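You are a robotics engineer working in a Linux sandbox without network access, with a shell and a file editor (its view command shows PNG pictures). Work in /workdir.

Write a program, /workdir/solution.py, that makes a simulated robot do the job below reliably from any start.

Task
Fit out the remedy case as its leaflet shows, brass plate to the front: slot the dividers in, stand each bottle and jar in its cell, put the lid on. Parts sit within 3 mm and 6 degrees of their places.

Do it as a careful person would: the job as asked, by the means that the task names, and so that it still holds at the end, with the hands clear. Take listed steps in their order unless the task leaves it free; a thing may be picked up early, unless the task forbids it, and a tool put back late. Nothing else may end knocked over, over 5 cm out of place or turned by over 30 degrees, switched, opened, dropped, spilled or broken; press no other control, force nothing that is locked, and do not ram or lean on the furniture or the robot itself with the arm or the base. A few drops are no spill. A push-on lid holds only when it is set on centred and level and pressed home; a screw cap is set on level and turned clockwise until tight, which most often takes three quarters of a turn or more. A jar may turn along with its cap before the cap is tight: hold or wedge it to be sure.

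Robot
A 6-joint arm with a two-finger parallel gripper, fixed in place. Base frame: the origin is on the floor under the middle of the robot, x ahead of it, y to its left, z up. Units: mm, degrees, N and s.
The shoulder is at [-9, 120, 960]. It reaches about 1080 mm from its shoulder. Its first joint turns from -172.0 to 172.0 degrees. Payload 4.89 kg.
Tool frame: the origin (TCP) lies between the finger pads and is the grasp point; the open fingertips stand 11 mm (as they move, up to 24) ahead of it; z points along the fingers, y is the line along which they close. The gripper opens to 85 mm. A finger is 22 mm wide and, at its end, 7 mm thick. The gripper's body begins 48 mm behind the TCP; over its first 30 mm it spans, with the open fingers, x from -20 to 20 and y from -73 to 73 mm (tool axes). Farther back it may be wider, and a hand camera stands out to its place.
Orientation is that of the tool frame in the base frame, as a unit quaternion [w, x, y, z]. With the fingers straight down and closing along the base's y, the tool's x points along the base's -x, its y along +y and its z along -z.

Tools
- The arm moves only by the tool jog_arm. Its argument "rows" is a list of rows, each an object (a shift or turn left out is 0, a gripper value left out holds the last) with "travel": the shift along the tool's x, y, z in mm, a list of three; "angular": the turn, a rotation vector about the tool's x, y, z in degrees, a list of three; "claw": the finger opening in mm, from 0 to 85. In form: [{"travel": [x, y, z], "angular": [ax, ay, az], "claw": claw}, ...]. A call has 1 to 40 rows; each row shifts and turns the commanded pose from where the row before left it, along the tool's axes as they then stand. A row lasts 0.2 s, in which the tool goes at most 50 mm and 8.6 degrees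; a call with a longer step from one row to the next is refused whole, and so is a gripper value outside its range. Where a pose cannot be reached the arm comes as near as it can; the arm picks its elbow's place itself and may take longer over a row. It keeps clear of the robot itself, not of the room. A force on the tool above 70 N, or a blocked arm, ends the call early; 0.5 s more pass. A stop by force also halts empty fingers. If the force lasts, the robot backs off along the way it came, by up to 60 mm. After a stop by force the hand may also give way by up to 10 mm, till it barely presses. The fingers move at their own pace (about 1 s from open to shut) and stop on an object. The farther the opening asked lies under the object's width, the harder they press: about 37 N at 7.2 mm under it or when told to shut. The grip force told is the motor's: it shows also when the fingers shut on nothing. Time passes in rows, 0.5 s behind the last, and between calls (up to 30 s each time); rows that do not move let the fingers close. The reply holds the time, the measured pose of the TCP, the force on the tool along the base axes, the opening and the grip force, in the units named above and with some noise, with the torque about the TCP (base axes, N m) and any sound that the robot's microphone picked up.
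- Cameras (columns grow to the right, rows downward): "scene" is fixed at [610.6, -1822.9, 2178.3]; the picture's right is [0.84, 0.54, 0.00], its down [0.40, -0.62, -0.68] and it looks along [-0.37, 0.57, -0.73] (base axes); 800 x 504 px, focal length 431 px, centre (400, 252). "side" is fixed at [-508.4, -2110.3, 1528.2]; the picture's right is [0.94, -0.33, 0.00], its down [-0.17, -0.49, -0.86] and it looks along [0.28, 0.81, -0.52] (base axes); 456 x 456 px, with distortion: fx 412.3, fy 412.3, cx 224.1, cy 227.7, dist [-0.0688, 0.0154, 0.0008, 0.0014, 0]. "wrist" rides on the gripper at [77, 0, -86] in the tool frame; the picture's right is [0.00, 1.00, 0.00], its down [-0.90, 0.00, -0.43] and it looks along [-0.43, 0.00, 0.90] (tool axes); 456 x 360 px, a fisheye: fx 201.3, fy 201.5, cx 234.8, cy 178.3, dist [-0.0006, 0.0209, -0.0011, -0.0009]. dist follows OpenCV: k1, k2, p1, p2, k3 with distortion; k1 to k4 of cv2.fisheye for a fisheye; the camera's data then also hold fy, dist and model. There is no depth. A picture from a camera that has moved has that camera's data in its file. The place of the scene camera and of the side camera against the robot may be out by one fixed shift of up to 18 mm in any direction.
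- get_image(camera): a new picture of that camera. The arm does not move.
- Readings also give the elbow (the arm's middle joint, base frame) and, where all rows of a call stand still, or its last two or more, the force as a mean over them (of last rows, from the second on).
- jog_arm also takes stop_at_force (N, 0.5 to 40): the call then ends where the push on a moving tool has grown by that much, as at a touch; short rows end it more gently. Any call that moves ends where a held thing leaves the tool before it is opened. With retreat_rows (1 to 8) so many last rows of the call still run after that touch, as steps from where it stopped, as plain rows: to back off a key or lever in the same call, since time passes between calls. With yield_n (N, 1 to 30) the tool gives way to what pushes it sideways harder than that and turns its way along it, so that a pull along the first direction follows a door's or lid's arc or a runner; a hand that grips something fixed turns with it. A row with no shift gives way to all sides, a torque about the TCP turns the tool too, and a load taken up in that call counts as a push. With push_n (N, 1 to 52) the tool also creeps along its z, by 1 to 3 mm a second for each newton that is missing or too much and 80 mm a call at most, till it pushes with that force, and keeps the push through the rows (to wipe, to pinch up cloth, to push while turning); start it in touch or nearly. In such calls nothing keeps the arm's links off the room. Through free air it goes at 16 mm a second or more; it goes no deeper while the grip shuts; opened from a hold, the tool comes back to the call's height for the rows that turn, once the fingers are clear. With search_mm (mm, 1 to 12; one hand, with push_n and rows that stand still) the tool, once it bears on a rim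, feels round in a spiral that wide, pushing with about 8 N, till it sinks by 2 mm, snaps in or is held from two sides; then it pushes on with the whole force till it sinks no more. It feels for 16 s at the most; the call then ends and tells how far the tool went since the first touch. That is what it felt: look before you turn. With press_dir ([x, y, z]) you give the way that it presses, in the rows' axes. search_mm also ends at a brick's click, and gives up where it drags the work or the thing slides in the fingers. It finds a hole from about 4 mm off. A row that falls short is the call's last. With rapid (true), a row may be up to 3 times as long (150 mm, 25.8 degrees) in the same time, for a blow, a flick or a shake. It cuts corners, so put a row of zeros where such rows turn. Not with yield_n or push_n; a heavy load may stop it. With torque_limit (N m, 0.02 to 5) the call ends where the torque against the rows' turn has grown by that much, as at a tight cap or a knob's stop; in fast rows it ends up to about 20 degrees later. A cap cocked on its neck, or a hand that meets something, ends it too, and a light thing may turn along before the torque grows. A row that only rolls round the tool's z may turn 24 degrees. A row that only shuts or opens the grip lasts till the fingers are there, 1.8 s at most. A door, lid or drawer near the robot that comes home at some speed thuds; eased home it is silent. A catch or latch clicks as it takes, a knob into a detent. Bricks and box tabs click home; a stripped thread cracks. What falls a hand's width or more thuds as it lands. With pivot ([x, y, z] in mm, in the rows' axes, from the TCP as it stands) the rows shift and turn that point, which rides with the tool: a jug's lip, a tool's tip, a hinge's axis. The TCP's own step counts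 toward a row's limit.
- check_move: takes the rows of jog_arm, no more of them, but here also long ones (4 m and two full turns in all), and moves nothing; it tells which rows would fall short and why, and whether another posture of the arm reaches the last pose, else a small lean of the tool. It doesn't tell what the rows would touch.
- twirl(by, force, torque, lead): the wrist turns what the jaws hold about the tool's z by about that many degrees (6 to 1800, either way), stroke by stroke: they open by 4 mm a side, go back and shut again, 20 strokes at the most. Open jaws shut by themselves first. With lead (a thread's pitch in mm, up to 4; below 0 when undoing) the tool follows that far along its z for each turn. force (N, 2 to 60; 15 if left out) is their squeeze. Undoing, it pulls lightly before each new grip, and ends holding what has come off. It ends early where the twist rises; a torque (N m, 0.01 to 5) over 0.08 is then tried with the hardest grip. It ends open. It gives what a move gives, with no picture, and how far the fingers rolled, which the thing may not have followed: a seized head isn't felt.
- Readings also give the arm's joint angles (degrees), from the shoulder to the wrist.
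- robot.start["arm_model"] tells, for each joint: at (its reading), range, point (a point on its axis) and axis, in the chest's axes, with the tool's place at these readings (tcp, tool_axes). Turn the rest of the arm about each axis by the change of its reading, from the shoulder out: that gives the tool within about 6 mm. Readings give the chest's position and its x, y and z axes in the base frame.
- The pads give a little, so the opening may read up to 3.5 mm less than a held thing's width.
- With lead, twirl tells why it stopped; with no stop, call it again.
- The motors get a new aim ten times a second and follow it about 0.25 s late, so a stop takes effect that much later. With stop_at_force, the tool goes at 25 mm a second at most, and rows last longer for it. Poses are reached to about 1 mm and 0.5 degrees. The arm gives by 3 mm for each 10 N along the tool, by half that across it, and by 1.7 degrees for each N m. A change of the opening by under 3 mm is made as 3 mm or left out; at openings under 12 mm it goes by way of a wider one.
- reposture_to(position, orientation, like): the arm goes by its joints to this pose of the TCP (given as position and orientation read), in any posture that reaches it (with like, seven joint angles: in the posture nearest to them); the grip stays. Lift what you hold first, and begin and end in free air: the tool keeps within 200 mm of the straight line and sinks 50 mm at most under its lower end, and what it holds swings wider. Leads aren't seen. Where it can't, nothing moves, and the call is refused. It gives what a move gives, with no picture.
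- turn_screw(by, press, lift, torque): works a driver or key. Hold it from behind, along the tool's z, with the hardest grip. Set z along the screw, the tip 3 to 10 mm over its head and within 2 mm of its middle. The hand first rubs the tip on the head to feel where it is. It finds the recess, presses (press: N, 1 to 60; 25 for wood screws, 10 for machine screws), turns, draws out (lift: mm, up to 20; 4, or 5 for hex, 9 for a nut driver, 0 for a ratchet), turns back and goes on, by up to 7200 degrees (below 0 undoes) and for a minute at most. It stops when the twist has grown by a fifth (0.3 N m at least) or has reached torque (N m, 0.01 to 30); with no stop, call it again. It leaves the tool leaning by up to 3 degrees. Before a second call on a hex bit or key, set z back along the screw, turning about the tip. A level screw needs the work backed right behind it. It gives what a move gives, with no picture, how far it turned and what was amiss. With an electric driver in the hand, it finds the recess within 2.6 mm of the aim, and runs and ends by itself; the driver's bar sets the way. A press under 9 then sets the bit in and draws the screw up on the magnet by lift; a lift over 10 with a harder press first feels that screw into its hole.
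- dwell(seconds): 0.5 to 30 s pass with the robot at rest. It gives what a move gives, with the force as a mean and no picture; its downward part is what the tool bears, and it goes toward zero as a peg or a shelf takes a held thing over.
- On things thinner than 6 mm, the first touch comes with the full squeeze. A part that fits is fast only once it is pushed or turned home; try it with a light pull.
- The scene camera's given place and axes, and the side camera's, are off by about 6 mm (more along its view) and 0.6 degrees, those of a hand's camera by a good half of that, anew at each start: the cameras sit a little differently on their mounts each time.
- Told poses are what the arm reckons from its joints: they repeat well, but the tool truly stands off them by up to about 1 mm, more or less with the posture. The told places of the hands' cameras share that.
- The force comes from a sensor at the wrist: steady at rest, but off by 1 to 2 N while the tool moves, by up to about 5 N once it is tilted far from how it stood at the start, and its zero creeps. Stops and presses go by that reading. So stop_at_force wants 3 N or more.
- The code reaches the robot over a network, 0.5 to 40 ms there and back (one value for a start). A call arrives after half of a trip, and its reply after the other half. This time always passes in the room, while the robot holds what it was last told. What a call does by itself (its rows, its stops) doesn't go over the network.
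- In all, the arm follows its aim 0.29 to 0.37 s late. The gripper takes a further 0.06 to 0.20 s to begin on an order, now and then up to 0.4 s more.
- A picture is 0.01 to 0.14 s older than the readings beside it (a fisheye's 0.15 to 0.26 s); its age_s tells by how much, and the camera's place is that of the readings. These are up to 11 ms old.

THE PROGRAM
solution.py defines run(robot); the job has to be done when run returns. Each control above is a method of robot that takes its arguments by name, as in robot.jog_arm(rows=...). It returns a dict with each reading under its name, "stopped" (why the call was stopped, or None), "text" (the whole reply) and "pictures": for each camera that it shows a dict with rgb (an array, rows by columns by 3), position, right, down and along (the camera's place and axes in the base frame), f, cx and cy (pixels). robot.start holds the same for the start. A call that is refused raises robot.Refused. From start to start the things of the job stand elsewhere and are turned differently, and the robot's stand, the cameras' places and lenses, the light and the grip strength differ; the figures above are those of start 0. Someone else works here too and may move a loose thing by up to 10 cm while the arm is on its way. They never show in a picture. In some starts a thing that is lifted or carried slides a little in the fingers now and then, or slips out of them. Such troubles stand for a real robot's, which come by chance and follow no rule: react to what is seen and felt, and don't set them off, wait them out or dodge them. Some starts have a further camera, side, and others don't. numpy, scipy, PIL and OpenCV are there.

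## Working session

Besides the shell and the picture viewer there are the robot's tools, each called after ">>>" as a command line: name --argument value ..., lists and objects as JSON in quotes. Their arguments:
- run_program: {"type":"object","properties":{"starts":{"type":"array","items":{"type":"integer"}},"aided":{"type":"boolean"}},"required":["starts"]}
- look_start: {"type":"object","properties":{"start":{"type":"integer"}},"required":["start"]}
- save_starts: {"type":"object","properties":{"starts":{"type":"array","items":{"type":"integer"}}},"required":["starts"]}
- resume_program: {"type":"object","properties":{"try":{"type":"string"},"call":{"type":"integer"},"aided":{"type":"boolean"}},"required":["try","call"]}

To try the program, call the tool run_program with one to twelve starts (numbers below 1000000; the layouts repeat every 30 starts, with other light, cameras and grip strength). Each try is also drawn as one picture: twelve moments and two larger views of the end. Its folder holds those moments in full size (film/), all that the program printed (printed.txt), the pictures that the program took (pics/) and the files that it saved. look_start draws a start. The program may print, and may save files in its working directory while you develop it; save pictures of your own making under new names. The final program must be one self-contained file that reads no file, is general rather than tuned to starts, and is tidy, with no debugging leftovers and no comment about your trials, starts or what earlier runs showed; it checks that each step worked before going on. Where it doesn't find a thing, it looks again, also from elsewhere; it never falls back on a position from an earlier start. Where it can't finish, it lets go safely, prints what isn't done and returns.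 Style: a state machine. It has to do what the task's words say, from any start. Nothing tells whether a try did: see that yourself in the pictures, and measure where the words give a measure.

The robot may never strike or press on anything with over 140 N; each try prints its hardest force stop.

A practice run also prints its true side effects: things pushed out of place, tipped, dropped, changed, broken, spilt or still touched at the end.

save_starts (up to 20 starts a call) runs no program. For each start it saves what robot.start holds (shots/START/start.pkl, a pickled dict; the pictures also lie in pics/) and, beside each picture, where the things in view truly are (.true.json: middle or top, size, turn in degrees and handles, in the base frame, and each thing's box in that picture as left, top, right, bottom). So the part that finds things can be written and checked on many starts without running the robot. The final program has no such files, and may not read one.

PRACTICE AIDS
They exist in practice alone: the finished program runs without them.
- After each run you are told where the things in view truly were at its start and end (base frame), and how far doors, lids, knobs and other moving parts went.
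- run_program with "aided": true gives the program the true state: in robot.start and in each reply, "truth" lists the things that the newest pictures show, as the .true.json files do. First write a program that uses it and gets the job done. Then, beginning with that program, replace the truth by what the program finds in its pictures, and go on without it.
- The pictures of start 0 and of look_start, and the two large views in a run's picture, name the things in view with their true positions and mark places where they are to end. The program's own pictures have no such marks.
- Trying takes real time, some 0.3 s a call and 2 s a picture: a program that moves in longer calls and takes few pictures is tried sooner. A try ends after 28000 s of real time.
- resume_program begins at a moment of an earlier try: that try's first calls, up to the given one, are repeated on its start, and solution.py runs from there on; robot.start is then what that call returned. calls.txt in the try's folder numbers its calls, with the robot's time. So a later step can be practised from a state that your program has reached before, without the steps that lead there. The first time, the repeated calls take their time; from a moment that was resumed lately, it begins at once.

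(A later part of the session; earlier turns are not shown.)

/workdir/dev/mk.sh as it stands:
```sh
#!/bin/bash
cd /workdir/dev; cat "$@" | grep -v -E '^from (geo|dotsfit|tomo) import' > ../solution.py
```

```bash
cd /workdir/src; cat c_vision.py
```

```text
# --------------------------------------------------------------------------------------------- vision

FINGER_CORNER = (11.0, 0.0, 26.0)           # in the tool frame; the hand hides what lies below it in a picture
BRIGHTER = np.array([1.0, 1.0, 1.0]) / 3    # how the log colour changes from a dark box to its surroundings
BLUER = np.array([-1.0, 0.0, 1.0])          # the same from pale wood to the mat
DARK = 16.0                                 # added to all colours, so that the grain in shadows counts for less
FAINT_EDGE = 0.03                           # change of log colour per pixel that counts half


class View:
    """One picture of the wrist camera, a fisheye."""

    def __init__(self, picture, tool, correction):
        self.rgb = picture['rgb'].astype(np.float32) + DARK
        self.tool = tool
        self.focal = np.array([picture['f'], picture['fy']])
        self.centre = np.array([picture['cx'], picture['cy']])
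        self.distortion = np.r_[picture['dist'][3::-1], 1.0]
        self.told = frame(picture['position'])
        axes = np.transpose([picture['right'], picture['down'], picture['along']])
        self.told[:3, :3] = Rotation.from_matrix(axes).as_matrix()
        self.pose = self.told @ nudge(correction)
        self.finger_row = self.project(carry(tool, FINGER_CORNER))[1]

    def project(self, points):
        local = (points - origin(self.pose)) @ self.pose[:3, :3]
        radius = np.hypot(local[..., 0], local[..., 1]) + 1e-9
        angle = np.arctan2(radius, local[..., 2])
        scale = angle * np.polyval(self.distortion, angle ** 2) / radius
        return local[..., :2] * scale[..., None] * self.focal + self.centre

    def shows(self, pixels, past_fingers=False):
        height, width = self.rgb.shape[:2]
        column, row = pixels[..., 0], pixels[..., 1]
        inside = (column > 3) & (column < width - 4) & (row > 3) & (row < (height if past_fingers else self.finger_row))
        return inside & (norm((pixels - self.centre) / self.focal, axis=-1) < 1.08)

    def sample(self, pixels):
        """Colours at a grid or a list of pixels."""
        grid = pixels.reshape(len(pixels), -1, 2).astype(np.float32)
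        colours = cv2.remap(self.rgb, grid, None, cv2.INTER_CUBIC, borderMode=cv2.BORDER_REPLICATE)
        return np.maximum(colours, DARK).reshape(*pixels.shape[:-1], 3)

    def colours(self, pose, points):
        """Colours at points that are given in a thing's frame."""
        return self.sample(self.project(carry(pose, points)))


@dataclass
class Edges:
    """Points on the edges of a thing, each with the edge's direction and the way out of the thing."""
    points: np.ndarray
    along: np.ndarray
    outward: np.ndarray

    def __add__(self, other):
        return Edges(np.vstack([self.points, other.points]), np.vstack([self.along, other.along]),
                     np.vstack([self.outward, other.outward]))

    def __getitem__(self, which):
        return Edges(self.points[which], self.along[which], self.outward[which])


def joined(edges):
    return sum(edges[1:], edges[0])


def line(start, end, outward, count):
    start, end = np.array(start, float), np.array(end, float)
    points = start + ((np.arange(count) + 0.5) / count)[:, None] * (end - start)
    return Edges(points, np.tile((end - start) / norm(end - start), (count, 1)), np.tile(outward, (count, 1)))


def circle(centre, radius, count):
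    angle = np.arange(count) * 2 * np.pi / count
    outward = np.c_[np.cos(angle), np.sin(angle), 0 * angle]
    return Edges(centre + radius * outward, np.cross(Z, outward), outward)


def side(half, height, outward):
    """The edge on one side of a level rectangle."""
    along = np.cross(Z, outward)
    middle = outward * np.r_[half, 0] + height * Z
    reach = along * np.r_[half, 0]
    return line(middle - reach, middle + reach, outward, 14)


def rectangle(half, height):
    return joined([side(half, height, outward) for outward in (X, Y, -X, -Y)])


def box_outline(half, height, steepest=np.inf):
    """Outline of a box, as a function of the place it is seen from; without far sides seen at too flat a slope."""
    def outline(eye):
        sides = []
        for outward in (X, Y, -X, -Y):
            beyond = abs(outward[:2]) @ half - outward @ eye
            edge = side(half, height if beyond > 0 else 0, outward)
            sides.append(edge if beyond < steepest * (eye[2] - height) else edge[:0])
        return joined(sides)
    return outline


def cylinder_outline(radius, bottom, top, eye):
    """The two rims' visible halves and the two sides of an upright cylinder."""
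    upper, lower = circle(top * Z, radius, 24), circle(bottom * Z, radius, 24)
    facing = upper.outward @ eye > radius
    edges = upper[~facing] + lower[facing]
    distance = norm(eye[:2])
    if distance > 1.5 * radius:
        for turn in np.array([-1, 1]) * np.degrees(np.arccos(radius / distance)):
            outward = carry(frame(yaw=turn), np.r_[eye[:2], 0] / distance)
            edges += line(radius * outward + bottom * Z, radius * outward + top * Z, outward, int((top - bottom) / 8))
    return edges


def edge_strength(slope, contrast):
    """Strength of a change of log colour: of any kind, or of the kind that contrast names."""
    return norm(slope, axis=-1) / np.sqrt(3) if contrast is None else np.maximum(slope @ contrast, 0)


def scan(views, edges, contrast, around, half, yaws=(0,), cell=2.0, count=1):
    """Try the level edges of a thing at every place in a window round a pose, in each of the yaws.

    Gives the best poses, each with its score between 0 and 1.
    """
    reach = np.ceil(norm(edges.points[:, :2], axis=1).max() / cell).astype(int) + 1
    inner = np.ceil(np.array(half) / cell).astype(int)
    grid = cell * np.stack(np.meshgrid(*[np.arange(-n, n + 1) for n in inner + reach], [0], indexing='ij'), -1)[:, :, 0]
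    slopes, maps = {}, {}
    for height in set(edges.points[:, 2]):
        slopes[height] = []
        for view in views:
            pixels = view.project(carry(around, grid + height * Z))
            flat = cv2.GaussianBlur(np.log(view.sample(pixels)), (0, 0), 0.8)
            slopes[height].append((np.gradient(flat, axis=0), np.gradient(flat, axis=1), view.shows(pixels)))

    def edge_map(height, direction):
        if (height, direction) not in maps:
            cos, sin = np.cos(direction * np.pi / 12), np.sin(direction * np.pi / 12)
            total, seen = 0, 0
            for down, right, shown in slopes[height]:
                across = edge_strength(cos * down + sin * right, contrast)
                strength = np.maximum(across - edge_strength(cos * right - sin * down, None), 0)
                total, seen = total + shown * np.sqrt(strength / (strength + 2 * FAINT_EDGE)), seen + shown
            maps[height, direction] = (total / np.maximum(seen, min(len(views), 1.3))).astype(np.float32) ** 2
        return maps[height, direction]

    quarters = np.rint(np.arctan2(edges.outward[:, 1], edges.outward[:, 0]) * 2 / np.pi + 0.01).astype(int) % 4
    scores = []
    for yaw in yaws:
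        turn = frame(yaw=yaw)
        cells = np.rint(carry(turn, edges.points)[:, :2] / cell).astype(int) + reach
        outward = carry(turn, edges.outward)
        directions = np.rint(np.arctan2(outward[:, 1], outward[:, 0]) * 12 / np.pi).astype(int) % 24
        sums = np.zeros((4, *(2 * inner + 1)), np.float32)
        for (i, j), height, direction, quarter in zip(cells, edges.points[:, 2], directions, quarters):
            sums[quarter] += edge_map(height, direction)[i:i + sums.shape[1], j:j + sums.shape[2]]
        scores.append(np.prod(sums / np.bincount(quarters)[:, None, None] + 0.03, axis=0) ** 0.25)
    best, best_yaw = np.max(scores, axis=0), np.argmax(scores, axis=0)
    peaks = np.argwhere(best == ndimage.maximum_filter(best, int(20 / cell) | 1))
    peaks = sorted(peaks, key=lambda peak: -best[tuple(peak)])[:count]
    return [(around @ frame(np.r_[(peak - inner) * cell, 0], yaws[best_yaw[tuple(peak)]]), best[tuple(peak)])
            for peak in peaks]


class Crossings:
    """The edges that a picture shows near a thing's outline, looked for across that outline."""
    STEP = 0.25

    def __init__(self, view, pose, outline, contrast, reach, past_fingers=False):
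        edges = outline(carry(inv(pose), origin(view.pose)))
        self.expected = len(edges.points)
        edges = edges[view.shows(view.project(carry(pose, edges.points)), past_fingers)]
        self.view, self.points = view, edges.points
        self.pixels = view.project(carry(pose, edges.points))
        along = view.project(carry(pose, edges.points + 0.1 * edges.along)) - self.pixels
        along /= norm(along, axis=1, keepdims=True)
        outward = view.project(carry(pose, edges.points + 0.1 * edges.outward)) - self.pixels
        self.normal = along[:, ::-1] * [1, -1]
        self.normal *= np.where(np.sum(self.normal * outward, 1, keepdims=True) < 0, -1, 1)
        self.offsets = np.arange(-reach, reach + self.STEP / 2, self.STEP)
        self.peaks = np.zeros((len(self.points), len(self.offsets)))
        if len(self.points):
            lines = self.pixels[:, None] + self.offsets[:, None] * self.normal[:, None]
            colours = np.mean([view.sample(lines + k * along[:, None]) for k in (-1.5, -0.5, 0.5, 1.5)], axis=0)
            slope = ndimage.gaussian_filter1d(colours, 0.6 / self.STEP, axis=1, order=1, mode='nearest') / self.STEP
            slope /= 0.75 * ndimage.maximum_filter1d(colours, 25, axis=1)
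            strength = edge_strength(slope, contrast)
            is_peak = strength == ndimage.maximum_filter1d(strength, 9, axis=1)
            doubt = FAINT_EDGE
            if contrast is not None:    # a box stands on plain ground: further edges just outside speak against it
                unrest = ndimage.maximum_filter1d(edge_strength(slope, None), 17, axis=1)
                doubt = doubt + 2 * ndimage.shift(unrest, (0, -20), order=0)
            self.peaks = is_peak * strength ** 2 / (strength ** 2 + doubt ** 2)

    def offset_at(self, pose):
        """How far, in pixels, each point moves across its edge when the thing has this pose."""
        return np.sum((self.view.project(carry(pose, self.points)) - self.pixels) * self.normal, axis=1)

    def support(self, width):
        """Peaks widened to bells, so that a point near an edge scores too."""
        bell = -0.5 * (np.arange(-3 * width, 3 * width + 1e-6, self.STEP) / width) ** 2
        return np.exp(ndimage.grey_dilation(np.log(self.peaks + 1e-6), structure=bell[None], mode='nearest'))

    def nearest(self):
        """Offset and weight of the best edge close to each point."""
        weights = self.peaks * np.exp(-0.5 * self.offsets ** 2)
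        return self.offsets[weights.argmax(1)], weights.max(1)


def fit(views, poses, outline, contrast, spread, pivot=(0, 0, 0), past_fingers=False):
    """Shift and turn a thing till its outline lies on the edges in the pictures.

    poses is its pose, or one pose for each view where it rides with the hand; spread is how far
    it may be off along and about each of its axes. Gives the correction, to be applied on the
    right of the pose, and the share of the outline that was found.
    """
    poses = np.broadcast_to(poses, (len(views), 4, 4))
    spread = np.array(spread, float)
    random = np.random.default_rng(0)

    def correction(step):
        return frame(pivot) @ nudge(step * spread) @ frame(-np.array(pivot))

    step, share = np.zeros(6), 0.0
    for reach, width, scatter in ((24, 1.5, 0.6), (6, 0.75, 0.12), (4, 0.5, 0.03)):
        found = [Crossings(view, pose @ correction(step), outline, contrast, reach, past_fingers)
                 for view, pose in zip(views, poses)]
        if sum(len(each.points) for each in found) < 0.3 * found[0].expected:
            return correction(step), 0.0
        slopes = np.stack([np.concatenate([each.offset_at(pose @ correction(step + 0.01 * axis)) / 0.01
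                                           for each, pose in zip(found, poses)]) for axis in np.eye(6)])
        support = np.vstack([each.support(width) for each in found])
        rows = np.arange(len(support))
        mean, cloud = np.zeros(6), scatter * np.eye(6)
        for size in (4000, 800, 400, 400, 400, 400):
            tries = mean + random.standard_normal((size, 6)) @ cloud
            columns = np.clip(np.rint((tries @ slopes + reach) / Crossings.STEP), 0, support.shape[1] - 1).astype(int)
            scores = support[rows, columns].mean(1) - 0.01 * np.sum((step + tries) ** 2, axis=1)
            best = tries[np.argsort(-scores)[:24]]
            mean, share = best[:6].mean(0), scores.max()
            cloud = np.linalg.cholesky(np.cov(best.T) + 1e-8 * np.eye(6)).T
        step = step + mean
    return correction(step), share
```

```bash
cd /workdir/src; cat d_things.py; cat x_dev.py x_drop.py
```

```text
# --------------------------------------------------------------------------------------------- things

MAT_HALF, MAT_HEIGHT = (160.0, 390.0), 12.0
CASE_HALF = (49.0, 109.0)
CASE_FLOOR, CASE_SHOULDER, CASE_LIP = 10.0, 48.0, 57.0
CASE_OUTLINE = box_outline(CASE_HALF, CASE_SHOULDER, steepest=0.36)
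LID_TOP, HANDLE_HEIGHT, HANDLE_RADIUS = 51.0, 81.0, 6.0

# The leaflet's plan: name, cell (x, y in the case) and colour of each bottle, then of each jar.
# The dots on the floor of the case have the same colours.
RED, BLUE, YELLOW, GREEN, WHITE = (198, 72, 62), (75, 98, 145), (210, 155, 40), (92, 125, 62), (208, 180, 158)
VIOLET, ORANGE, PINK, AMBER, CORK = (110, 68, 120), (185, 85, 26), (200, 116, 124), (88, 52, 32), (145, 105, 75)
PLAN = (
    ('hawthorn bottle', (20, 80), RED), ('valerian bottle', (20, 40), BLUE), ('arnica bottle', (20, 0), YELLOW),
    ('thyme bottle', (20, -40), GREEN), ('yarrow bottle', (20, -80), WHITE),
    ('violet jar', (-20, 80), VIOLET), ('marigold jar', (-20, 40), ORANGE), ('sage jar', (-20, 0), GREEN),
    ('rose jar', (-20, -40), PINK), ('linden jar', (-20, -80), YELLOW),
)
DOTS = joined([circle((*cell, CASE_FLOOR), 11.0, 20) for _, cell, _ in PLAN])


@dataclass(frozen=True)
class VesselShape:
    """Shape of a bottle or jar: a body, a stopper on it, and a coloured disc on top."""
    radius: float
    foot: float
    shoulder: float
    stopper_radius: float
    neck: float
    height: float
    disc_radius: float
    label: float = None

    def outline(self, eye):
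        body = cylinder_outline(self.radius, self.foot, self.shoulder, eye)
        if self.label:
            band = circle(self.label * Z, self.radius, 24)
            body += band[band.outward @ eye > 2 * self.radius]
        for height in (self.neck, self.height):
            sight = body.points + (eye - body.points) * ((height - body.points[:, 2:]) / (eye[2] - body.points[:, 2:]))
            body = body[norm(sight[:, :2], axis=1) > self.stopper_radius + 1]
        return body + self.top_outline(eye)

    def top_outline(self, eye):
        stopper = cylinder_outline(self.stopper_radius, self.neck, self.height, eye)
        return stopper + circle(self.height * Z, self.disc_radius, 24)


BOTTLE = VesselShape(radius=15.9, foot=1.0, shoulder=47.0, stopper_radius=10.3, neck=60.0, height=78.0, disc_radius=10.3,
                     label=43.5)
JAR = VesselShape(radius=16.5, foot=1.0, shoulder=52.0, stopper_radius=11.0, neck=63.0, height=80.0, disc_radius=8.9)


def hue(colour):
    """Colour without its brightness, as two numbers."""
    return np.log(colour) @ np.array([[1.0, -1.0, 0.0], [0.5, 0.5, -1.0]]).T


def vessel_colours(views, pose, past_fingers=False):
    """Colours seen on the top, the shoulder and the stopper's side of a vessel, as three lists."""
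    patches = [[], [], []]
    for view in views:
        eye = carry(inv(pose), origin(view.pose))
        angles = np.arctan2(eye[1], eye[0]) + np.radians([-50, -25, 0, 25, 50])
        facing = np.c_[np.cos(angles), np.sin(angles), 0 * angles]
        side_on = norm(eye[:2]) > 0.25 * (eye[2] - 70)
        for patch, radius, height in list(zip(patches, (4.0, 15.0, 10.5), (79.0, 53.0, 71.0)))[:2 + side_on]:
            pixels = view.project(carry(pose, radius * facing + height * Z))
            patch.extend(view.sample(pixels)[view.shows(pixels, past_fingers)])
    return [np.reshape(patch, (-1, 3)) for patch in patches]


def colour_miss(seen, expected):
    """How far patches of seen colours are from the expected ones. Glare and blur may only bleach a colour."""
    total, count = 0.0, 0.0
    for colours, wanted, weight in zip(seen, np.array(expected) + DARK, (2.0, 1.0, 1.0)):
        if len(colours):
            glare = colours.max(1) > 250
            pale = np.where(glare[:, None], 0.0, hue(np.array(WHITE) + DARK))
            hues, full = hue(colours) - pale, hue(wanted) - pale
            depth = np.clip(np.sum(hues * full, 1) / (np.sum(full * full, 1) + 1e-6), np.where(glare, 0.1, 0.65), 1.25)
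            miss = np.minimum(norm((hues - depth[:, None] * full) * [1.0, 0.6], axis=1), 0.4)
            trust = np.where(glare, 0.3, 1.0)
            total, count = total + weight * np.mean(trust * miss), count + weight * np.mean(trust)
    if not (len(seen[0]) and len(seen[1])):
        return 1.0
    darker = np.log(np.median(seen[0].sum(1)) / np.median(seen[1].sum(1)))
    wanted = np.log((sum(expected[0]) + 3 * DARK) / (sum(expected[1]) + 3 * DARK))
    return total / count + 0.15 * np.clip(max(wanted - darker - 0.25, darker - wanted - 0.5), 0, 0.5)


def find_dots(view, around, half, cell=3.0):
    """Pose of the empty case by the pattern of dots on its floor, and how well the colours agree (up to 1)."""
    reach, inner = int(90 / cell), np.ceil(np.array(half) / cell).astype(int)
    grid = cell * np.stack(np.meshgrid(*[np.arange(-n, n + 1) for n in inner + reach], [0], indexing='ij'), -1)[:, :, 0]
    pixels = view.project(carry(around, grid + CASE_FLOOR * Z))
    hues = cv2.GaussianBlur((hue(view.sample(pixels)) * view.shows(pixels)[..., None]).astype(np.float32), (0, 0), 1.0)
    spots = np.array([(*spot, 0) for _, spot, _ in PLAN] + [(x, y, 0) for x in (-20, 20) for y in (-60, -20, 20, 60)])
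    pattern = hue(np.array([colour for *_, colour in PLAN]) + DARK)
    pattern = np.vstack([pattern - pattern.mean(0), np.zeros((8, 2))]).astype(np.float32)
    best = (around, -1.0)
    for yaw in range(-180, 180, 4):
        cells = np.rint(carry(frame(yaw=yaw), spots)[:, :2] / cell).astype(int) + reach
        seen = np.stack([hues[i:i + 2 * inner[0] + 1, j:j + 2 * inner[1] + 1] for i, j in cells])
        seen -= seen.mean(0)
        match = np.einsum('kijc,kc->ij', seen, pattern) / np.sqrt(np.einsum('kijc,kijc->ij', seen, seen) + 0.1)
        peak = np.unravel_index(match.argmax(), match.shape)
        if match[peak] / norm(pattern) > best[1]:
            best = (around @ frame(np.r_[(peak - inner) * cell, 0], yaw), match[peak] / norm(pattern))
    return best


def calibrate(views, poses):
    """From views of the dots, each with the pose it gave: the case's pose and the camera's correction."""
    case, correction = poses[0], np.zeros(6)
    for _ in range(3):
        found = [Crossings(view, pose, lambda eye: DOTS, None, 4) for view, pose in zip(views, poses)]
        edges = [each.nearest() for each in found]

        def errors(unknown):
            misses = []
            for each, (offset, weight) in zip(found, edges):
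                each.view.pose = each.view.told @ nudge(unknown[4:])
                misses.append((each.offset_at(case @ frame(unknown[:3], unknown[3])) - offset) * weight)
            return np.concatenate(misses + [unknown[4:] / [4, 4, 4, 0.4, 0.4, 0.4]])

        solved = least_squares(errors, np.r_[0, 0, 0, 0, correction], loss='soft_l1', f_scale=0.5)
        case, correction = case @ frame(solved.x[:3], solved.x[3]), solved.x[4:]
        poses = [case] * len(views)
    return case, correction


class Rim:
    """The look of the case's rim from above its two ends. Later pictures are laid on it to see how the case has moved."""
    CELL = 0.5
    GRID = np.moveaxis(np.mgrid[-60:60.1:CELL, -120:120.1:CELL, 52:53][..., 0], 0, -1)

    def __init__(self, views, case):
        self.pattern = self.flatten(views, case)
        beyond = np.max(abs(self.GRID[..., :2]) - CASE_HALF, axis=-1)
        self.band = ((beyond > -9) & (beyond < 3) & (abs(self.GRID[..., 1]) > 20)).astype(np.uint8)

    def flatten(self, views, case):
        halves = []
        for view in views:
            grey = np.log(view.colours(case, self.GRID).mean(-1))
            detail = cv2.GaussianBlur(grey, (0, 0), 1.0) - cv2.GaussianBlur(grey, (0, 0), 4.0)
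            halves.append(detail / np.sqrt(cv2.GaussianBlur(detail ** 2, (0, 0), 8.0) + FAINT_EDGE ** 2))
        return np.where(self.GRID[..., 1] > 0, *halves).astype(np.float32)

    def find(self, views, guess):
        """How well the rim is recognised (up to 1) and the case's pose, which must be within 2 mm of the guess."""
        try:
            match, warp = cv2.findTransformECC(self.pattern, self.flatten(views, guess), np.eye(2, 3, dtype=np.float32),
                                               cv2.MOTION_EUCLIDEAN, (3, 40, 1e-4), self.band, 3)
        except cv2.error:
            return 0.0, guess
        middle = (np.array(self.band.shape[::-1]) - 1) / 2
        y, x = (warp @ np.r_[middle, 1] - middle) * self.CELL
        return match, guess @ frame((x, y, 0), -np.degrees(np.arcsin(warp[1, 0])))


def handle_outline(eye):
    """The two sides of the lid's handle."""
    middle = HANDLE_HEIGHT * Z
    across = np.cross(Y, eye - middle)
    across /= norm(across)
    return joined([line(middle + HANDLE_RADIUS * outward - 32 * Y, middle + HANDLE_RADIUS * outward + 32 * Y, outward, 10)
                   for outward in (across, -across)])


def lid_outline(eye):
    return box_outline(CASE_HALF, LID_TOP)(eye) + handle_outline(eye)


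def handle_shows(views, lid):
    """Whether the handle's place is yellower than the lid's top beside it."""
    def yellowness(xs, height):
        colours = np.vstack([view.colours(lid, [(x, y, height) for x in xs for y in range(-30, 31, 10)]) for view in views])
        return np.median(np.log(colours[:, 1] / colours[:, 2]))
    return yellowness((-3, 0, 3), HANDLE_HEIGHT) > yellowness((-36, 36), LID_TOP) + 0.12


def find_box(views, half, height, contrast, around, window, yaws):
    """The box of this size in a window round a pose: the share of its outline that was found, and its pose."""
    found = []
    for guess, _ in scan(views, rectangle(half, height) + rectangle(half, 0), contrast, around, window, yaws, count=6):
        correction, share = fit(views, guess, box_outline(half, height), contrast, (8, 8, 0, 0, 0, 3))
        found.append((share, guess @ correction))
    return max(found, key=first)


def find_lid(views, around, window):
    """The lid's pose in a window round a pose, or None."""
    edges = rectangle(CASE_HALF, LID_TOP) + rectangle(CASE_HALF, 0) + handle_outline(1000 * Z)
    found = [(0.4, None)]
    for guess, _ in scan(views, edges, None, around, window, range(-90, 90, 3), count=8):
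        correction, share = fit(views, guess, lid_outline, None, (8, 8, 0, 0, 0, 3))
        if handle_shows(views, guess @ correction):
            found.append((share, guess @ correction))
    return max(found, key=first)[1]


PLATE_HEIGHT, PLATE_HALF_THICK = 40.0, 1.5


def plate_outline(half_length):
    """Outline of a divider, which is long along its x: both top edges and, seen from beside, the two ends."""
    def outline(eye):
        corners = np.array([[-half_length, 0, PLATE_HEIGHT], [half_length, 0, PLATE_HEIGHT]])
        edges = [line(*(corners + PLATE_HALF_THICK * outward), outward, 20) for outward in (Y, -Y)]
        if abs(eye[1]) > 30:
            edges += [line(corner, corner - 24 * Z, outward, 5) for corner, outward in zip(corners, (-X, X))]
        return joined(edges)
    return outline


def plate_tip_outline(half_length):
    """What shows of a divider in the hand: the sides of its top edge, and the end that points away from the hand."""
    def outline(eye):
        tip = np.array([-half_length, 0, 0 if eye[0] < -half_length else PLATE_HEIGHT])
        top = np.array([[-half_length, 0, PLATE_HEIGHT], [0, 0, PLATE_HEIGHT]])
        sides = [line(*(top + PLATE_HALF_THICK * outward), outward, 8) for outward in (Y, -Y)]
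        return joined(sides + [line(tip - 0.1 * Y, tip + 0.1 * Y, -X - Z * (tip[2] == 0), 10)])
    return outline



def plate_edges(half_length, notches, notch_span):
    """All edges of both faces of a divider."""
    edges = []
    for y, way in product((-PLATE_HALF_THICK, PLATE_HALF_THICK), (-1, 1)):
        z = PLATE_HEIGHT * (way > 0)
        edges.append(line((-half_length, y, z), (half_length, y, z), way * Z, 6 + int(half_length / 12)))
        edges.append(line((way * half_length, y, 0), (way * half_length, y, PLATE_HEIGHT), way * X, 5))
        edges += [line(*[(x + 2 * way, y, z) for z in notch_span], -way * X, 1 + 4 // len(notches)) for x in notches]
    return joined(edges)

# ---- dev harness
import pickle, time
np.set_printoptions(precision=1, suppress=True, linewidth=200)
LAST={}; LOG=[]; DEV={'job':None,'state':'','truth':None,'lines':[]}
def say(*a): DEV['lines'].append(' '.join(str(x) for x in a))
def _things(t): return (t['things'] if isinstance(t,dict) else t) or []
def _picture(self):
    d=self.robot.get_image(camera='wrist'); j=DEV['job']; DEV['truth']=d.get('truth')
    LOG.append(dict(tag=DEV['state']+' '+j.part.name,p=self.pose[:3,3],R=self.pose[:3,:3],pic=d['pictures']['wrist'],opening=self.opening,truth=d.get('truth'),fix=self.correction,case=j.case,held=j.held,part=j.part.pose))
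    for t in _things(d.get('truth')):
        if 'short div' in t['name']: continue
        old=LAST.get(t['name']); LAST[t['name']]=np.array(t['centre'])
        if old is not None and norm(old-t['centre'])>9 and not (j.part.name.split()[0] in t['name'] and DEV['state'] not in('locate','search')): say('  ! MOVED',t['name'],old,LAST[t['name']]-old)
    return View(d['pictures']['wrist'],self.pose,self.correction)
Arm.picture=_picture
_note=Arm.note
def _n(self,reply): _note(self,reply); DEV['reply']=reply
Arm.note=_n
_move=Arm.move
def _m(self,*way,**k):
    try: r=_move(self,*way,**k)
    except Trouble as e:
        j=DEV['job']; say('  !',type(e).__name__,'t',DEV['reply']['clock'],'in',DEV['state'],'from pick',(self.pose[:3,3]-(j.part.pose@j.grip)[:3,3]) if j.part.pose is not None and j.grip is not None else '',str(e)[:60]); raise
    if k.get('touch') and not r and DEV['state'] in('insert','regrip','press') and (norm(DEV['reply']['ft_force'])>4 or norm(self.pose[:3,3]-way[-1][:3,3])>2): say('   NOTOUCH',k.get('touch'),self.pose[:3,3]-way[-1][:3,3],np.array(DEV['reply']['ft_force']))
    if r: say('   touch',k.get('touch'),'short of aim',(self.pose[:3,3]-way[-1][:3,3]),'F',np.array(DEV['reply']['ft_force']))
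    return r
Arm.move=_m
def truth_of(part,pose):
    if DEV['truth'] is None or pose is None: return ''
    key=part.name.split()[0]; c=carry(pose,part.height/2*Z)
    ts=[t for t in _things(DEV['truth']) if key in t['name']]
    if not ts: return 'unseen'
    t=min(ts,key=lambda t:norm(np.array(t['centre'])-c))
    return f"true {(np.array(t['centre'])-c)@pose[:3,:3]} tilt {t['tilt']}"
_fit=fit
def fit(views,poses,outline,contrast,spread,**k):
    c,q=_fit(views,poses,outline,contrast,spread,**k)
    if DEV['state'] not in('search','find_case','survey'):
        j=DEV['job']; iscase=outline is CASE_OUTLINE
        say('   fit','#%d'%(len(LOG)-1),'case' if iscase else '',difference(np.eye(4),c),'%.2f'%q,'' if iscase else truth_of(j.part,np.broadcast_to(poses,(len(views),4,4))[-1]@c))
    return c,q
_cm=colour_miss
def colour_miss(a,b):
    r=_cm(a,b)
    if DEV['state'] not in('search','survey'): DEV['lines'][-1]+=' col %.2f'%r
    return r
_rf=Rim.find
def _rim(self,views,guess):
    q,p=_rf(self,views,guess); say('   rim %.2f'%q,difference(DEV['job'].case,p)[[0,1,5]]); return q,p
Rim.find=_rim
_ease=Arm.ease
def _e(self,f):
    a=self.aim; p=(self.force-f)@self.pose[:3,:3]; _ease(self,f)
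    if abs(p).max()>1.2: say('   ease',p,'moved %.1f'%difference(a,self.aim)[1],(self.force-f)@self.pose[:3,:3])
Arm.ease=_e
_refine=Hunt.refine
def _r(self,v):
    q,p=_refine(self,v); say('   refine #%d %.2f'%(len(LOG)-4,q),truth_of(self.divider,p)); return q,p
Hunt.refine=_r
_pm=plan_move
def plan_move(arm,*a):
    r=_pm(arm,*a)
    if r:
        pose,hold,s=r; c=inv(DEV['job'].case)@s
        say('   plan w',hold.width,hold.opening,'at',np.rint(carry(hold.tool,tip(hold.opening)*Z)),'cost %.1f lean %.0f %.0f twist %.0f %.0f'%(hold.cost,lean(pose@hold.tool),lean(s@hold.tool),twist(pose@hold.tool),twist(s@hold.tool)),'to',np.rint(carry(c,20*Z)),'up %.1f'%c[2,2])
    return r
SNAP=[]
def _plain(o): return {k:v for k,v in vars(o).items() if v is None or isinstance(v,(int,float,np.ndarray,bool,np.bool_,np.floating))}
def snap(j,name):
    SNAP.append(dict(state=name,clock=DEV['reply']['clock'],job=_plain(j),arm=_plain(j.arm),n=j.parts.index(j.part),parts=[_plain(p) for p in j.parts],racks=[j.parts[0].rack.pose,j.parts[4].rack.pose],rim=None if j.rim is None else j.rim.pattern))
def restore(j,s):
    vars(j).update(s['job']); a=dict(s['arm']); a.pop('pose'); a.pop('opening'); vars(j.arm).update(a); j.part=j.parts[s['n']]
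    if norm(difference(j.arm.aim,j.arm.pose))>2: j.arm.aim=j.arm.pose
    for p,d in zip(j.parts,s['parts']): vars(p).update({k:v for k,v in d.items() if k in('pose','home','done','setbacks')})
    j.parts[0].rack.pose,j.parts[4].rack.pose=s['racks']
    j.rim=Rim.__new__(Rim); j.rim.flatten=lambda *a: s['rim']; Rim.__init__(j.rim,None,None); del j.rim.flatten
_at=Job.after_trouble
def _a(self,state,t): say('  ! trouble',str(t)[:120]); return _at(self,state,t)
Job.after_trouble=_a
RESUME=None
def _wrap(name):
    f=getattr(Job,name)
    def g(self):
        DEV['job']=self; DEV['state']=name; say(name,self.part.name,'t',DEV['reply']['clock']); snap(self,name)
        r=f(self)
        if name=='find_case': say('  case',self.case[:3,3],heading(self.case),self.arm.correction)
        if name in('search','survey'): say('  ',' '.join(p.name[:5]+truth_of(p,p.pose)[4:].split('tilt')[0].replace('  ',' ') for p in self.parts if p.pose is not None and not p.done and (name=='survey' or type(p) is type(self.part))))
        if name in('locate','approach'): say('   grip',self.grip[:3,3],'tilt %.0f'%np.degrees(np.arccos(-self.grip[2,2])))
        if name=='verify' and self.part.name in('linden jar','lid') and DEV['truth']: say('  FINAL',' | '.join(p.name[:5]+truth_of(p,self.case@p.goal)[4:].replace('  ',' ') for p in self.parts if p.done))
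        if name=='hunt': say('   found',np.rint(carry(inv(self.case)@self.part.pose,20*Z)),'normal %.0f up %.0f'%tuple(np.degrees(np.arccos(np.clip([abs(self.part.pose[2,1]),self.part.pose[2,2]],-1,1)))),truth_of(self.part,self.part.pose))
        if name=='fetch': say('   opening',self.arm.opening)
        if name=='insert': say('   gap %.1f'%self.seat_gap)
        return r
    setattr(Job,name,g)
for _s in [n for n in 'find_case survey record approach start_over search locate pick insert draw_out regrip release verify put_down give_up press take_out hunt fetch drag'.split()]:
    if hasattr(Job,_s): _wrap(_s)
def run(robot):
    try:
        j=Job(robot); DEV['job']=j
        if RESUME: RESUME(j)
        j.run()
    finally:
        pickle.dump(LOG,open('log.pkl','wb')); pickle.dump(SNAP,open('snap.pkl','wb')); open('dev.txt','w').write('\n'.join(DEV['lines'])+'\n')
# ---- harness: my own drops, to practise the recovery
KINDS=['rack','rack','rackroll','wayroll','way','case','none']
_ins=Job.insert; DONE=set()
def _insert(j):
    arm,part=j.arm,j.part
    if part.name in DONE: return _ins(j)
    DONE.add(part.name); rng=np.random.default_rng(int(abs(j.case[0,3]*1000))%100000+len(DONE))
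    kind=rng.choice(KINDS if isinstance(part,ShortDivider) else ['rack','rackroll','wayroll','case'])
    if kind=='none': return _ins(j)
    home=part.rack.pose@part.slot; roll=rng.choice([-1,1])*rng.uniform(10,20)*('roll' in kind)
    if 'rack' in kind: pose=drawn_back(home,rng.uniform(0,14))@frame((rng.uniform(-3,3),rng.uniform(-3,3),rng.uniform(35,90)),rng.uniform(-2,2),rng.uniform(-8,8),roll)
    elif 'way' in kind: pose=home@nudge(difference(home,j.seat())*rng.uniform(.1,.6))@frame(pitch=rng.uniform(-10,10),roll=roll)
    else: pose=j.seat()@frame((rng.uniform(-3,15),rng.uniform(-4,15),0),0,rng.uniform(-10,10))
    try:
        arm.travel(pose@j.grip)
        if 'rack' in kind: arm.move(pose@j.grip,step=10)
    except Trouble as e: say('harness',e)
    say('DROP',kind); arm.grip(30.0); arm.move(arm.aim,rest=4)
    raise Dropped('harness')
Job.insert=_insert
Job.report=lambda j: print([p.name for p in j.parts[:5] if not p.done])
_np=Job.next_part
Job.next_part=lambda j: j.report if j.parts[4].done else _np(j)
```

```bash
cd /workdir/src; ./mk.sh; wc -l ../solution.py; cat lib.py rec.py summ.py f2.sh t_f2.py ed.py; ls /workdir /workdir/tries 2>/dev/null | head -60
```

```text
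1783 ../solution.py
import pickle,glob,time,os
for f in sorted(glob.glob('/workdir/src/[a-g]_*.py')): exec(compile(open(f).read(),f,'exec'))
np.set_printoptions(precision=2,suppress=True,linewidth=200)
STARTS=(0,1,3,5,6,7,8,9,10,11,13)
def load(run): return pickle.load(open(f'/workdir/runs/{run}/log.pkl','rb'))
def things(t): return t['things'] if isinstance(t,dict) else t
def V(e,fix=None):
    T=np.eye(4); T[:3,:3]=e['R']; T[:3,3]=e['p']
    return View(e['pic'],T,e['fix'] if fix is None else fix)
def casepose(e): return frame(e['note'][0],e['note'][1])
def save(name,rgb): cv2.imwrite(f'/workdir/v/{name}.png',np.ascontiguousarray(np.clip(rgb,0,255).astype(np.uint8)[...,::-1]))
def grid(ims,cols):
    ims=list(ims); h=max(i.shape[0] for i in ims); w=max(i.shape[1] for i in ims)
    ims=[np.pad(i,((0,h-i.shape[0]),(0,w-i.shape[1]),(0,0))) for i in ims]
    while len(ims)%cols: ims.append(ims[0]*0)
    return np.vstack([np.hstack(ims[i:i+cols]) for i in range(0,len(ims),cols)])
def draw(v,pose,outline,k=3,box=None,text=None):
    e=outline(carry(inv(pose),origin(v.pose))) if callable(outline) else outline
    uv=v.project(carry(pose,e.points))
    im=cv2.resize(v.rgb-16,None,fx=k,fy=k,interpolation=cv2.INTER_CUBIC)
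    for p in uv: cv2.circle(im,tuple(np.rint((p+.5)*k-.5).astype(int).tolist()),1,(0,255,255),-1)
    if box:
        c=(uv.min(0)+uv.max(0))/2; x0,y0=np.maximum(0,(c-np.array(box)/2)*k).astype(int); im=im[y0:y0+int(box[1]*k),x0:x0+int(box[0]*k)].copy()
    im=np.clip(im,0,255).astype(np.uint8)
    if text: cv2.putText(im,text,(3,14),0,0.45,(255,255,0),1)
    return im
def drop(i): return pickle.load(open(f'/workdir/dev/drop{i}.pkl','rb'))
def hunts(run):
    """Replays: one entry for each hunt state of a run."""
    L=load(run); S=[s for s in pickle.load(open(f'/workdir/runs/{run}/snap.pkl','rb')) if s['state']=='hunt']; out=[]; rec=[]; i=0
    while i<len(L):
        e=L[i]
        if e['tag'].startswith('record'): rec=L[i:i+4]; i+=4; continue
        if e['tag'].startswith('hunt'):
            j=i+4
            while j<len(L) and L[j]['tag'].startswith('hunt') and norm(L[j]['p']-rec[0]['p'])>5: j+=1
            s=S[len(out)]; out.append(dict(run=run,i=i,name=e['tag'][5:],snap=s,case=s['job']['case'],record=rec,after=L[i:i+4],closes=[L[k:k+4] for k in range(i+4,j,4)])); i=j
        else: i+=1
    return out
def scene(d):
    S=d['snap']; case=d['case']; parts=all_parts(); n=[p.name for p in parts].index(d['name'])
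    parts[0].rack.pose,parts[4].rack.pose=S['racks']
    for p,q in zip(parts,S['parts']): p.pose=q['pose']; p.done=q['done']; p.setbacks=q['setbacks']
    others=[p for k,p in enumerate(parts) if (k>n or p.done) and k!=n and p.pose is not None]
    return parts[n],[p.pose for p in others],Ground.round_case(case,parts[:5],others)
def true_err(P,h,es):
    ts=[t for e in es for t in things(e['truth']) if ('short' if h<50 else 'long') in t['name']]
    t=min(ts,key=lambda t:norm(carry(P,20*Z)-t['centre'])); z=block(P,(h,1.5),40)[:,2]
    return np.r_[carry(P,20*Z)-t['centre'],z.min()-t['foot_top_z'][0],z.max()-t['foot_top_z'][1]]
import sys,glob,re
for f in sorted(glob.glob(f'/workdir/runs/{sys.argv[1]}*/dev.txt')):
    print('==',f.split('/')[3]); o=''
    for l in open(f).read().split('\n'):
        l=re.sub(r'\[ +','[',re.sub(' +',' ',l)).replace('. ',' ').replace('.]',']').strip()
        if l.startswith('DROP'): print(o); o=l+' '+name
        elif l.startswith(('found','plan')): o+='\n   '+l
        elif l.startswith('refine'): o+=' '+' '.join(l.split()[1:3])
        elif l.startswith('!') and 'harness' not in l and not ('MOVED long' in l): o+='\n   '+l[:110]
        elif l.split()[:1] and l.split()[0] in('draw_out','release','give_up','press','search'): o+=' >'+l.split()[0]+'@'+l.split()[-1]
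        elif l.startswith('pick'): name=l[5:]
    print(o)
import sys,glob,re
import numpy as np
def nums(s): return np.array([float(x) for x in s.split()])
for f in sorted(glob.glob(f'/workdir/runs/{sys.argv[1]}_start*/dev.txt'),key=lambda f:int(f.split('start')[1].split('/')[0])):
    L=open(f).read().split('\n'); print('==',f.split('/')[3],'end t',[l for l in L if ' t ' in l and l[0]!=' '][-1].split(' t ')[-1])
    st=''
    for i,l in enumerate(L):
        if l and l[0]!=' ':
            st=l
            if l.split()[0] not in ('find_case','search','locate','pick','insert','release','verify','inspect','retreat'): print(' ',i+1,l,'<-',' '.join(L[i-2].split()[:9]) if l.startswith('draw_out') else '')
        elif 'NOTOUCH' in l: print(' ',i+1,st,l)
        elif l.startswith('   rim') and L[i-1].startswith('   rim') and max(float(l.split()[1]),float(L[i-1].split()[1]))<0.65: print(' ',i+1,st,L[i-1],l)
        elif l.startswith('  !'): print(' ',i+1,st,l)
        elif 'fit #' in l:
            m=re.search(r'true \[(.*?)\] tilt (\d+)',l); q=float(re.search(r'\] (-?\d\.\d\d)',l).group(1))
            c=nums(re.search(r'\[(.*?)\]',l).group(1))
            bad=q<0.38 or (m and (30>abs(nums(m.group(1))[:2]).max()>2.7 or int(m.group(2))>2)) or ('case' in l and (abs(c).max()>3))
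            if st.startswith('insert') and (abs(c[:3]).max()>4 or abs(c[3:]).max()>3.5): bad=True
            if bad: print(' ',i+1,st.split(' t ')[0],re.sub(' +',' ',l))
        elif 'FINAL' in l:
            bad=[p for p in l.split('|') if 'true' not in p and '[' in p and (30>abs(nums(re.search(r'\[(.*?)\]',p).group(1))).max()>2.6 or int(p.split('tilt')[1])>2)]
            if bad: print('  FINAL',bad)
OMP_NUM_THREADS=1 python t_f2.py "$@" | tr -d "'()" | sed 's/  */ /g;s/019_start//;s/ [0-9]*s$//' | paste -sd'|' | fold -w 4000
import sys
exec(open('lib.py').read())
def one(i):
    if isinstance(i,int):
        d=drop(i); d['closes']=[d['close']]
    else: d=hunts(i[0])[i[1]]
    t0=time.time(); part,others,G=scene(d); h=part.half_length
    if ANY: part.tried=[frame()]*2
    H=Hunt(part,others,G,[V(e) for e in d['record']],[V(e) for e in d['after']]); r=[H.refine([V(e) for e in c]) for c in d['closes']]
    k=np.argmax([q for q,_ in r]); P=flattened(part,r[k][1],G); e2=true_err(P,h,d['closes'][k])
    print(i,np.rint(e2).astype(int),' '.join('%.2f%s'%(q,'x'*(norm(true_err(p,h,d['after']))>25).item()) for q,p in r),'BAD' if abs(e2).max()>3.5 else '','%.0fs'%(time.time()-t0),flush=True)
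    return cv2.resize(draw(V(d['closes'][k][0]),P,H.edges,k=3 if h<50 else 1.5,box=(100,100) if h<50 else (220,220),text=str(i)),(190,190),interpolation=cv2.INTER_AREA),P
ANY=True
from multiprocessing import Pool
cv2.setNumThreads(1); ids=[]
for a in sys.argv[1:]:
    if a=='all': ids+=range(37)
    elif a=='near': ANY=False
    elif ':' in a: ids.append((a.split(':')[0],int(a.split(':')[1])))
    elif '_' in a:
        for run in sorted(glob.glob(f'/workdir/runs/{a}*')): run=run.split('/')[-1]; ids+=[(run,k) for k in range(len(hunts(run)))]
    else: ids.append(int(a))
r=Pool(2).map(one,ids,1); save('a',grid([a for a,_ in r],8))
def sub(p,*pairs):
    s=open(p).read()
    for a,b in pairs:
        assert a in s,(p,a)
        s=s.replace(a,b)
    open(p,'w').write(s)
def between(p,a,b,new):
    s=open(p).read(); i=s.index(a); j=s.index(b,i) if b else len(s); open(p,'w').write(s[:i]+new+s[j:])
/workdir:
bak4
dev
pics
runs
shots
solution.py
src
start0
v
```

>>> run_program --starts '[120,125,130]'

```text
start 120: the program ran to its end; ended at 731 s after 686 calls; force stops 0; side effects: none; picture: runs/022_start120/film.png
truly, at the start (base frame, mm): short divider middle [760.0, 537.0, 775.0], turned -86.0 degrees; short divider middle [763.0, 497.0, 775.0], turned -86.0 degrees; short divider middle [766.0, 457.0, 775.0], turned -86.0 degrees; short divider middle [769.0, 418.0, 775.0], turned -86.0 degrees; long divider middle [857.0, 485.0, 775.0], turned -86.0 degrees; hawthorn tincture bottle middle [647.0, 57.0, 791.0], turned -86.0 degrees; valerian tincture bottle middle [602.0, 449.0, 791.0], turned -10.0 degrees; arnica tincture bottle middle [726.0, -57.0, 791.0], turned -86.0 degrees; thyme tincture bottle middle [682.0, 381.0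, 791.0], turned -86.0 degrees; yarrow tincture bottle middle [666.0, -122.0, 791.0], turned -86.0 degrees; corked violet jar middle [613.0, 556.0, 792.0], turned -86.0 degrees; corked marigold jar middle [719.0, -109.0, 792.0], turned -168.0 degrees; corked sage jar middle [657.0, -2.0, 792.0], turned -86.0 degrees; corked rose jar middle [620.0, 401.0, 792.0], turned -86.0 degrees; corked linden jar middle [719.0, 33.0, 792.0], turned -86.0 degrees; case lid middle [859.0, -22.0, 796.0], turned -86.0 degrees
truly, at the end (base frame, mm): short divider middle [744.0, 246.0, 782.0], turned -86.0 degrees; short divider middle [751.0, 166.0, 782.0], turned -86.0 degrees; long divider middle [746.0, 225.0, 782.0], turned -85.0 degrees; hawthorn tincture bottle middle [760.0, 307.0, 801.0], turned -86.0 degrees; valerian tincture bottle middle [762.0, 268.0, 801.0], turned 22.0 degrees; arnica tincture bottle middle [766.0, 227.0, 801.0], turned -115.0 degrees; thyme tincture bottle middle [770.0, 185.0, 801.0], turned -86.0 degrees; yarrow tincture bottle middle [773.0, 147.0, 801.0], turned -85.0 degrees; corked violet jar middle [720.0, 304.0, 802.0], turned -86.0 degrees; corked marigold jar middle [722.0, 265.0, 802.0], turned -168.0 degrees; corked sage jar middle [727.0, 224.0, 802.0], turned -85.0 degrees; corked rose jar middle [730.0, 184.0, 802.0], turned -85.0 degrees; corked linden jar middle [732.0, 144.0, 802.0], turned -86.0 degrees; case lid middle [746.0, 226.0, 844.0], turned -85.0 degrees; remedy case middle [746.0, 226.0, 780.0], turned -85.0 degrees; cream work board middle [749.0, 225.0, 753.0], turned -86.0 degrees
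The case is fitted out and its lid is on.

start 125: the program ran to its end; ended at 726 s after 676 calls; force stops 0; side effects: none; picture: runs/022_start125/film.png
truly, at the start (base frame, mm): short divider middle [810.0, 262.0, 775.0], turned -96.0 degrees; short divider middle [806.0, 223.0, 775.0], turned -96.0 degrees; short divider middle [801.0, 183.0, 775.0], turned -96.0 degrees; short divider middle [796.0, 143.0, 775.0], turned -96.0 degrees; long divider middle [896.0, 192.0, 775.0], turned -96.0 degrees; hawthorn tincture bottle middle [608.0, -188.0, 791.0], turned -96.0 degrees; valerian tincture bottle middle [659.0, 219.0, 791.0], turned -96.0 degrees; arnica tincture bottle middle [685.0, -308.0, 791.0], turned -97.0 degrees; thyme tincture bottle middle [711.0, 139.0, 791.0], turned 144.0 degrees; yarrow tincture bottle middle [593.0, -367.0, 791.0], turned -96.0 degrees; corked violet jar middle [669.0, 308.0, 792.0], turned -96.0 degrees; corked marigold jar middle [653.0, -390.0, 792.0], turned 47.0 degrees; corked sage jar middle [606.0, -248.0, 792.0], turned -96.0 degrees; corked rose jar middle [647.0, 155.0, 792.0], turned -96.0 degrees; corked linden jar middle [680.0, -241.0, 792.0], turned 70.0 degrees; case lid middle [801.0, -305.0, 796.0], turned -96.0 degrees
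truly, at the end (base frame, mm): short divider middle [746.0, 18.0, 782.0], turned -96.0 degrees; short divider middle [737.0, -61.0, 782.0], turned -96.0 degrees; short divider middle [732.0, -101.0, 782.0], turned -96.0 degrees; long divider middle [739.0, -41.0, 782.0], turned -96.0 degrees; hawthorn tincture bottle middle [767.0, 36.0, 801.0], turned -96.0 degrees; valerian tincture bottle middle [764.0, -4.0, 801.0], turned -96.0 degrees; arnica tincture bottle middle [759.0, -45.0, 801.0], turned -97.0 degrees; thyme tincture bottle middle [755.0, -83.0, 801.0], turned 144.0 degrees; yarrow tincture bottle middle [750.0, -124.0, 801.0], turned -96.0 degrees; corked violet jar middle [728.0, 39.0, 802.0], turned -96.0 degrees; corked marigold jar middle [724.0, 0.0, 802.0], turned 47.0 degrees; corked sage jar middle [719.0, -39.0, 802.0], turned -102.0 degrees; corked rose jar middle [715.0, -79.0, 802.0], turned -96.0 degrees; corked linden jar middle [710.0, -119.0, 802.0], turned 70.0 degrees; case lid middle [739.0, -42.0, 844.0], turned -96.0 degrees; remedy case middle [739.0, -42.0, 780.0], turned -96.0 degrees
The case is fitted out and its lid is on.

start 130: the program ran to its end; ended at 768 s after 712 calls; force stops 0; side effects: none; picture: runs/022_start130/film.png
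truly, at the start (base frame, mm): short divider middle [555.0, 624.0, 775.0], turned -76.0 degrees; short divider middle [565.0, 585.0, 775.0], turned -76.0 degrees; short divider middle [575.0, 546.0, 775.0], turned -76.0 degrees; short divider middle [585.0, 507.0, 775.0], turned -76.0 degrees; long divider middle [660.0, 588.0, 775.0], turned -76.0 degrees; hawthorn tincture bottle middle [525.0, 131.0, 791.0], turned -76.0 degrees; valerian tincture bottle middle [429.0, 530.0, 791.0], turned -76.0 degrees; arnica tincture bottle middle [622.0, 32.0, 791.0], turned -76.0 degrees; thyme tincture bottle middle [505.0, 456.0, 791.0], turned -76.0 degrees; yarrow tincture bottle middle [574.0, -42.0, 791.0], turned -76.0 degrees; corked violet jar middle [407.0, 617.0, 792.0], turned -76.0 degrees; corked marigold jar middle [642.0, -25.0, 792.0], turned -76.0 degrees; corked sage jar middle [544.0, 74.0, 792.0], turned -76.0 degrees; corked rose jar middle [440.0, 466.0, 792.0], turned -76.0 degrees; corked linden jar middle [600.0, 119.0, 792.0], turned -76.0 degrees; case lid middle [747.0, 89.0, 796.0], turned -76.0 degrees
truly, at the end (base frame, mm): long divider middle [596.0, 315.0, 782.0], turned -76.0 degrees; hawthorn tincture bottle middle [596.0, 399.0, 801.0], turned -75.0 degrees; arnica tincture bottle middle [616.0, 320.0, 801.0], turned -76.0 degrees; thyme tincture bottle middle [625.0, 283.0, 801.0], turned -76.0 degrees; yarrow tincture bottle middle [636.0, 243.0, 801.0], turned -76.0 degrees; corked marigold jar middle [566.0, 349.0, 802.0], turned -75.0 degrees; corked sage jar middle [577.0, 310.0, 802.0], turned -75.0 degrees; corked rose jar middle [587.0, 271.0, 802.0], turned -75.0 degrees; corked linden jar middle [598.0, 233.0, 802.0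], turned -75.0 degrees; case lid middle [596.0, 315.0, 844.0], turned -76.0 degrees; remedy case middle [596.0, 315.0, 780.0], turned -76.0 degrees; cream work board middle [597.0, 315.0, 753.0], turned -76.0 degrees; remedy case leaflet middle [916.0, 190.0, 873.0], turned -77.0 degrees
short divider 4: the part slipped out of the fingers
The case is fitted out and its lid is on.
```

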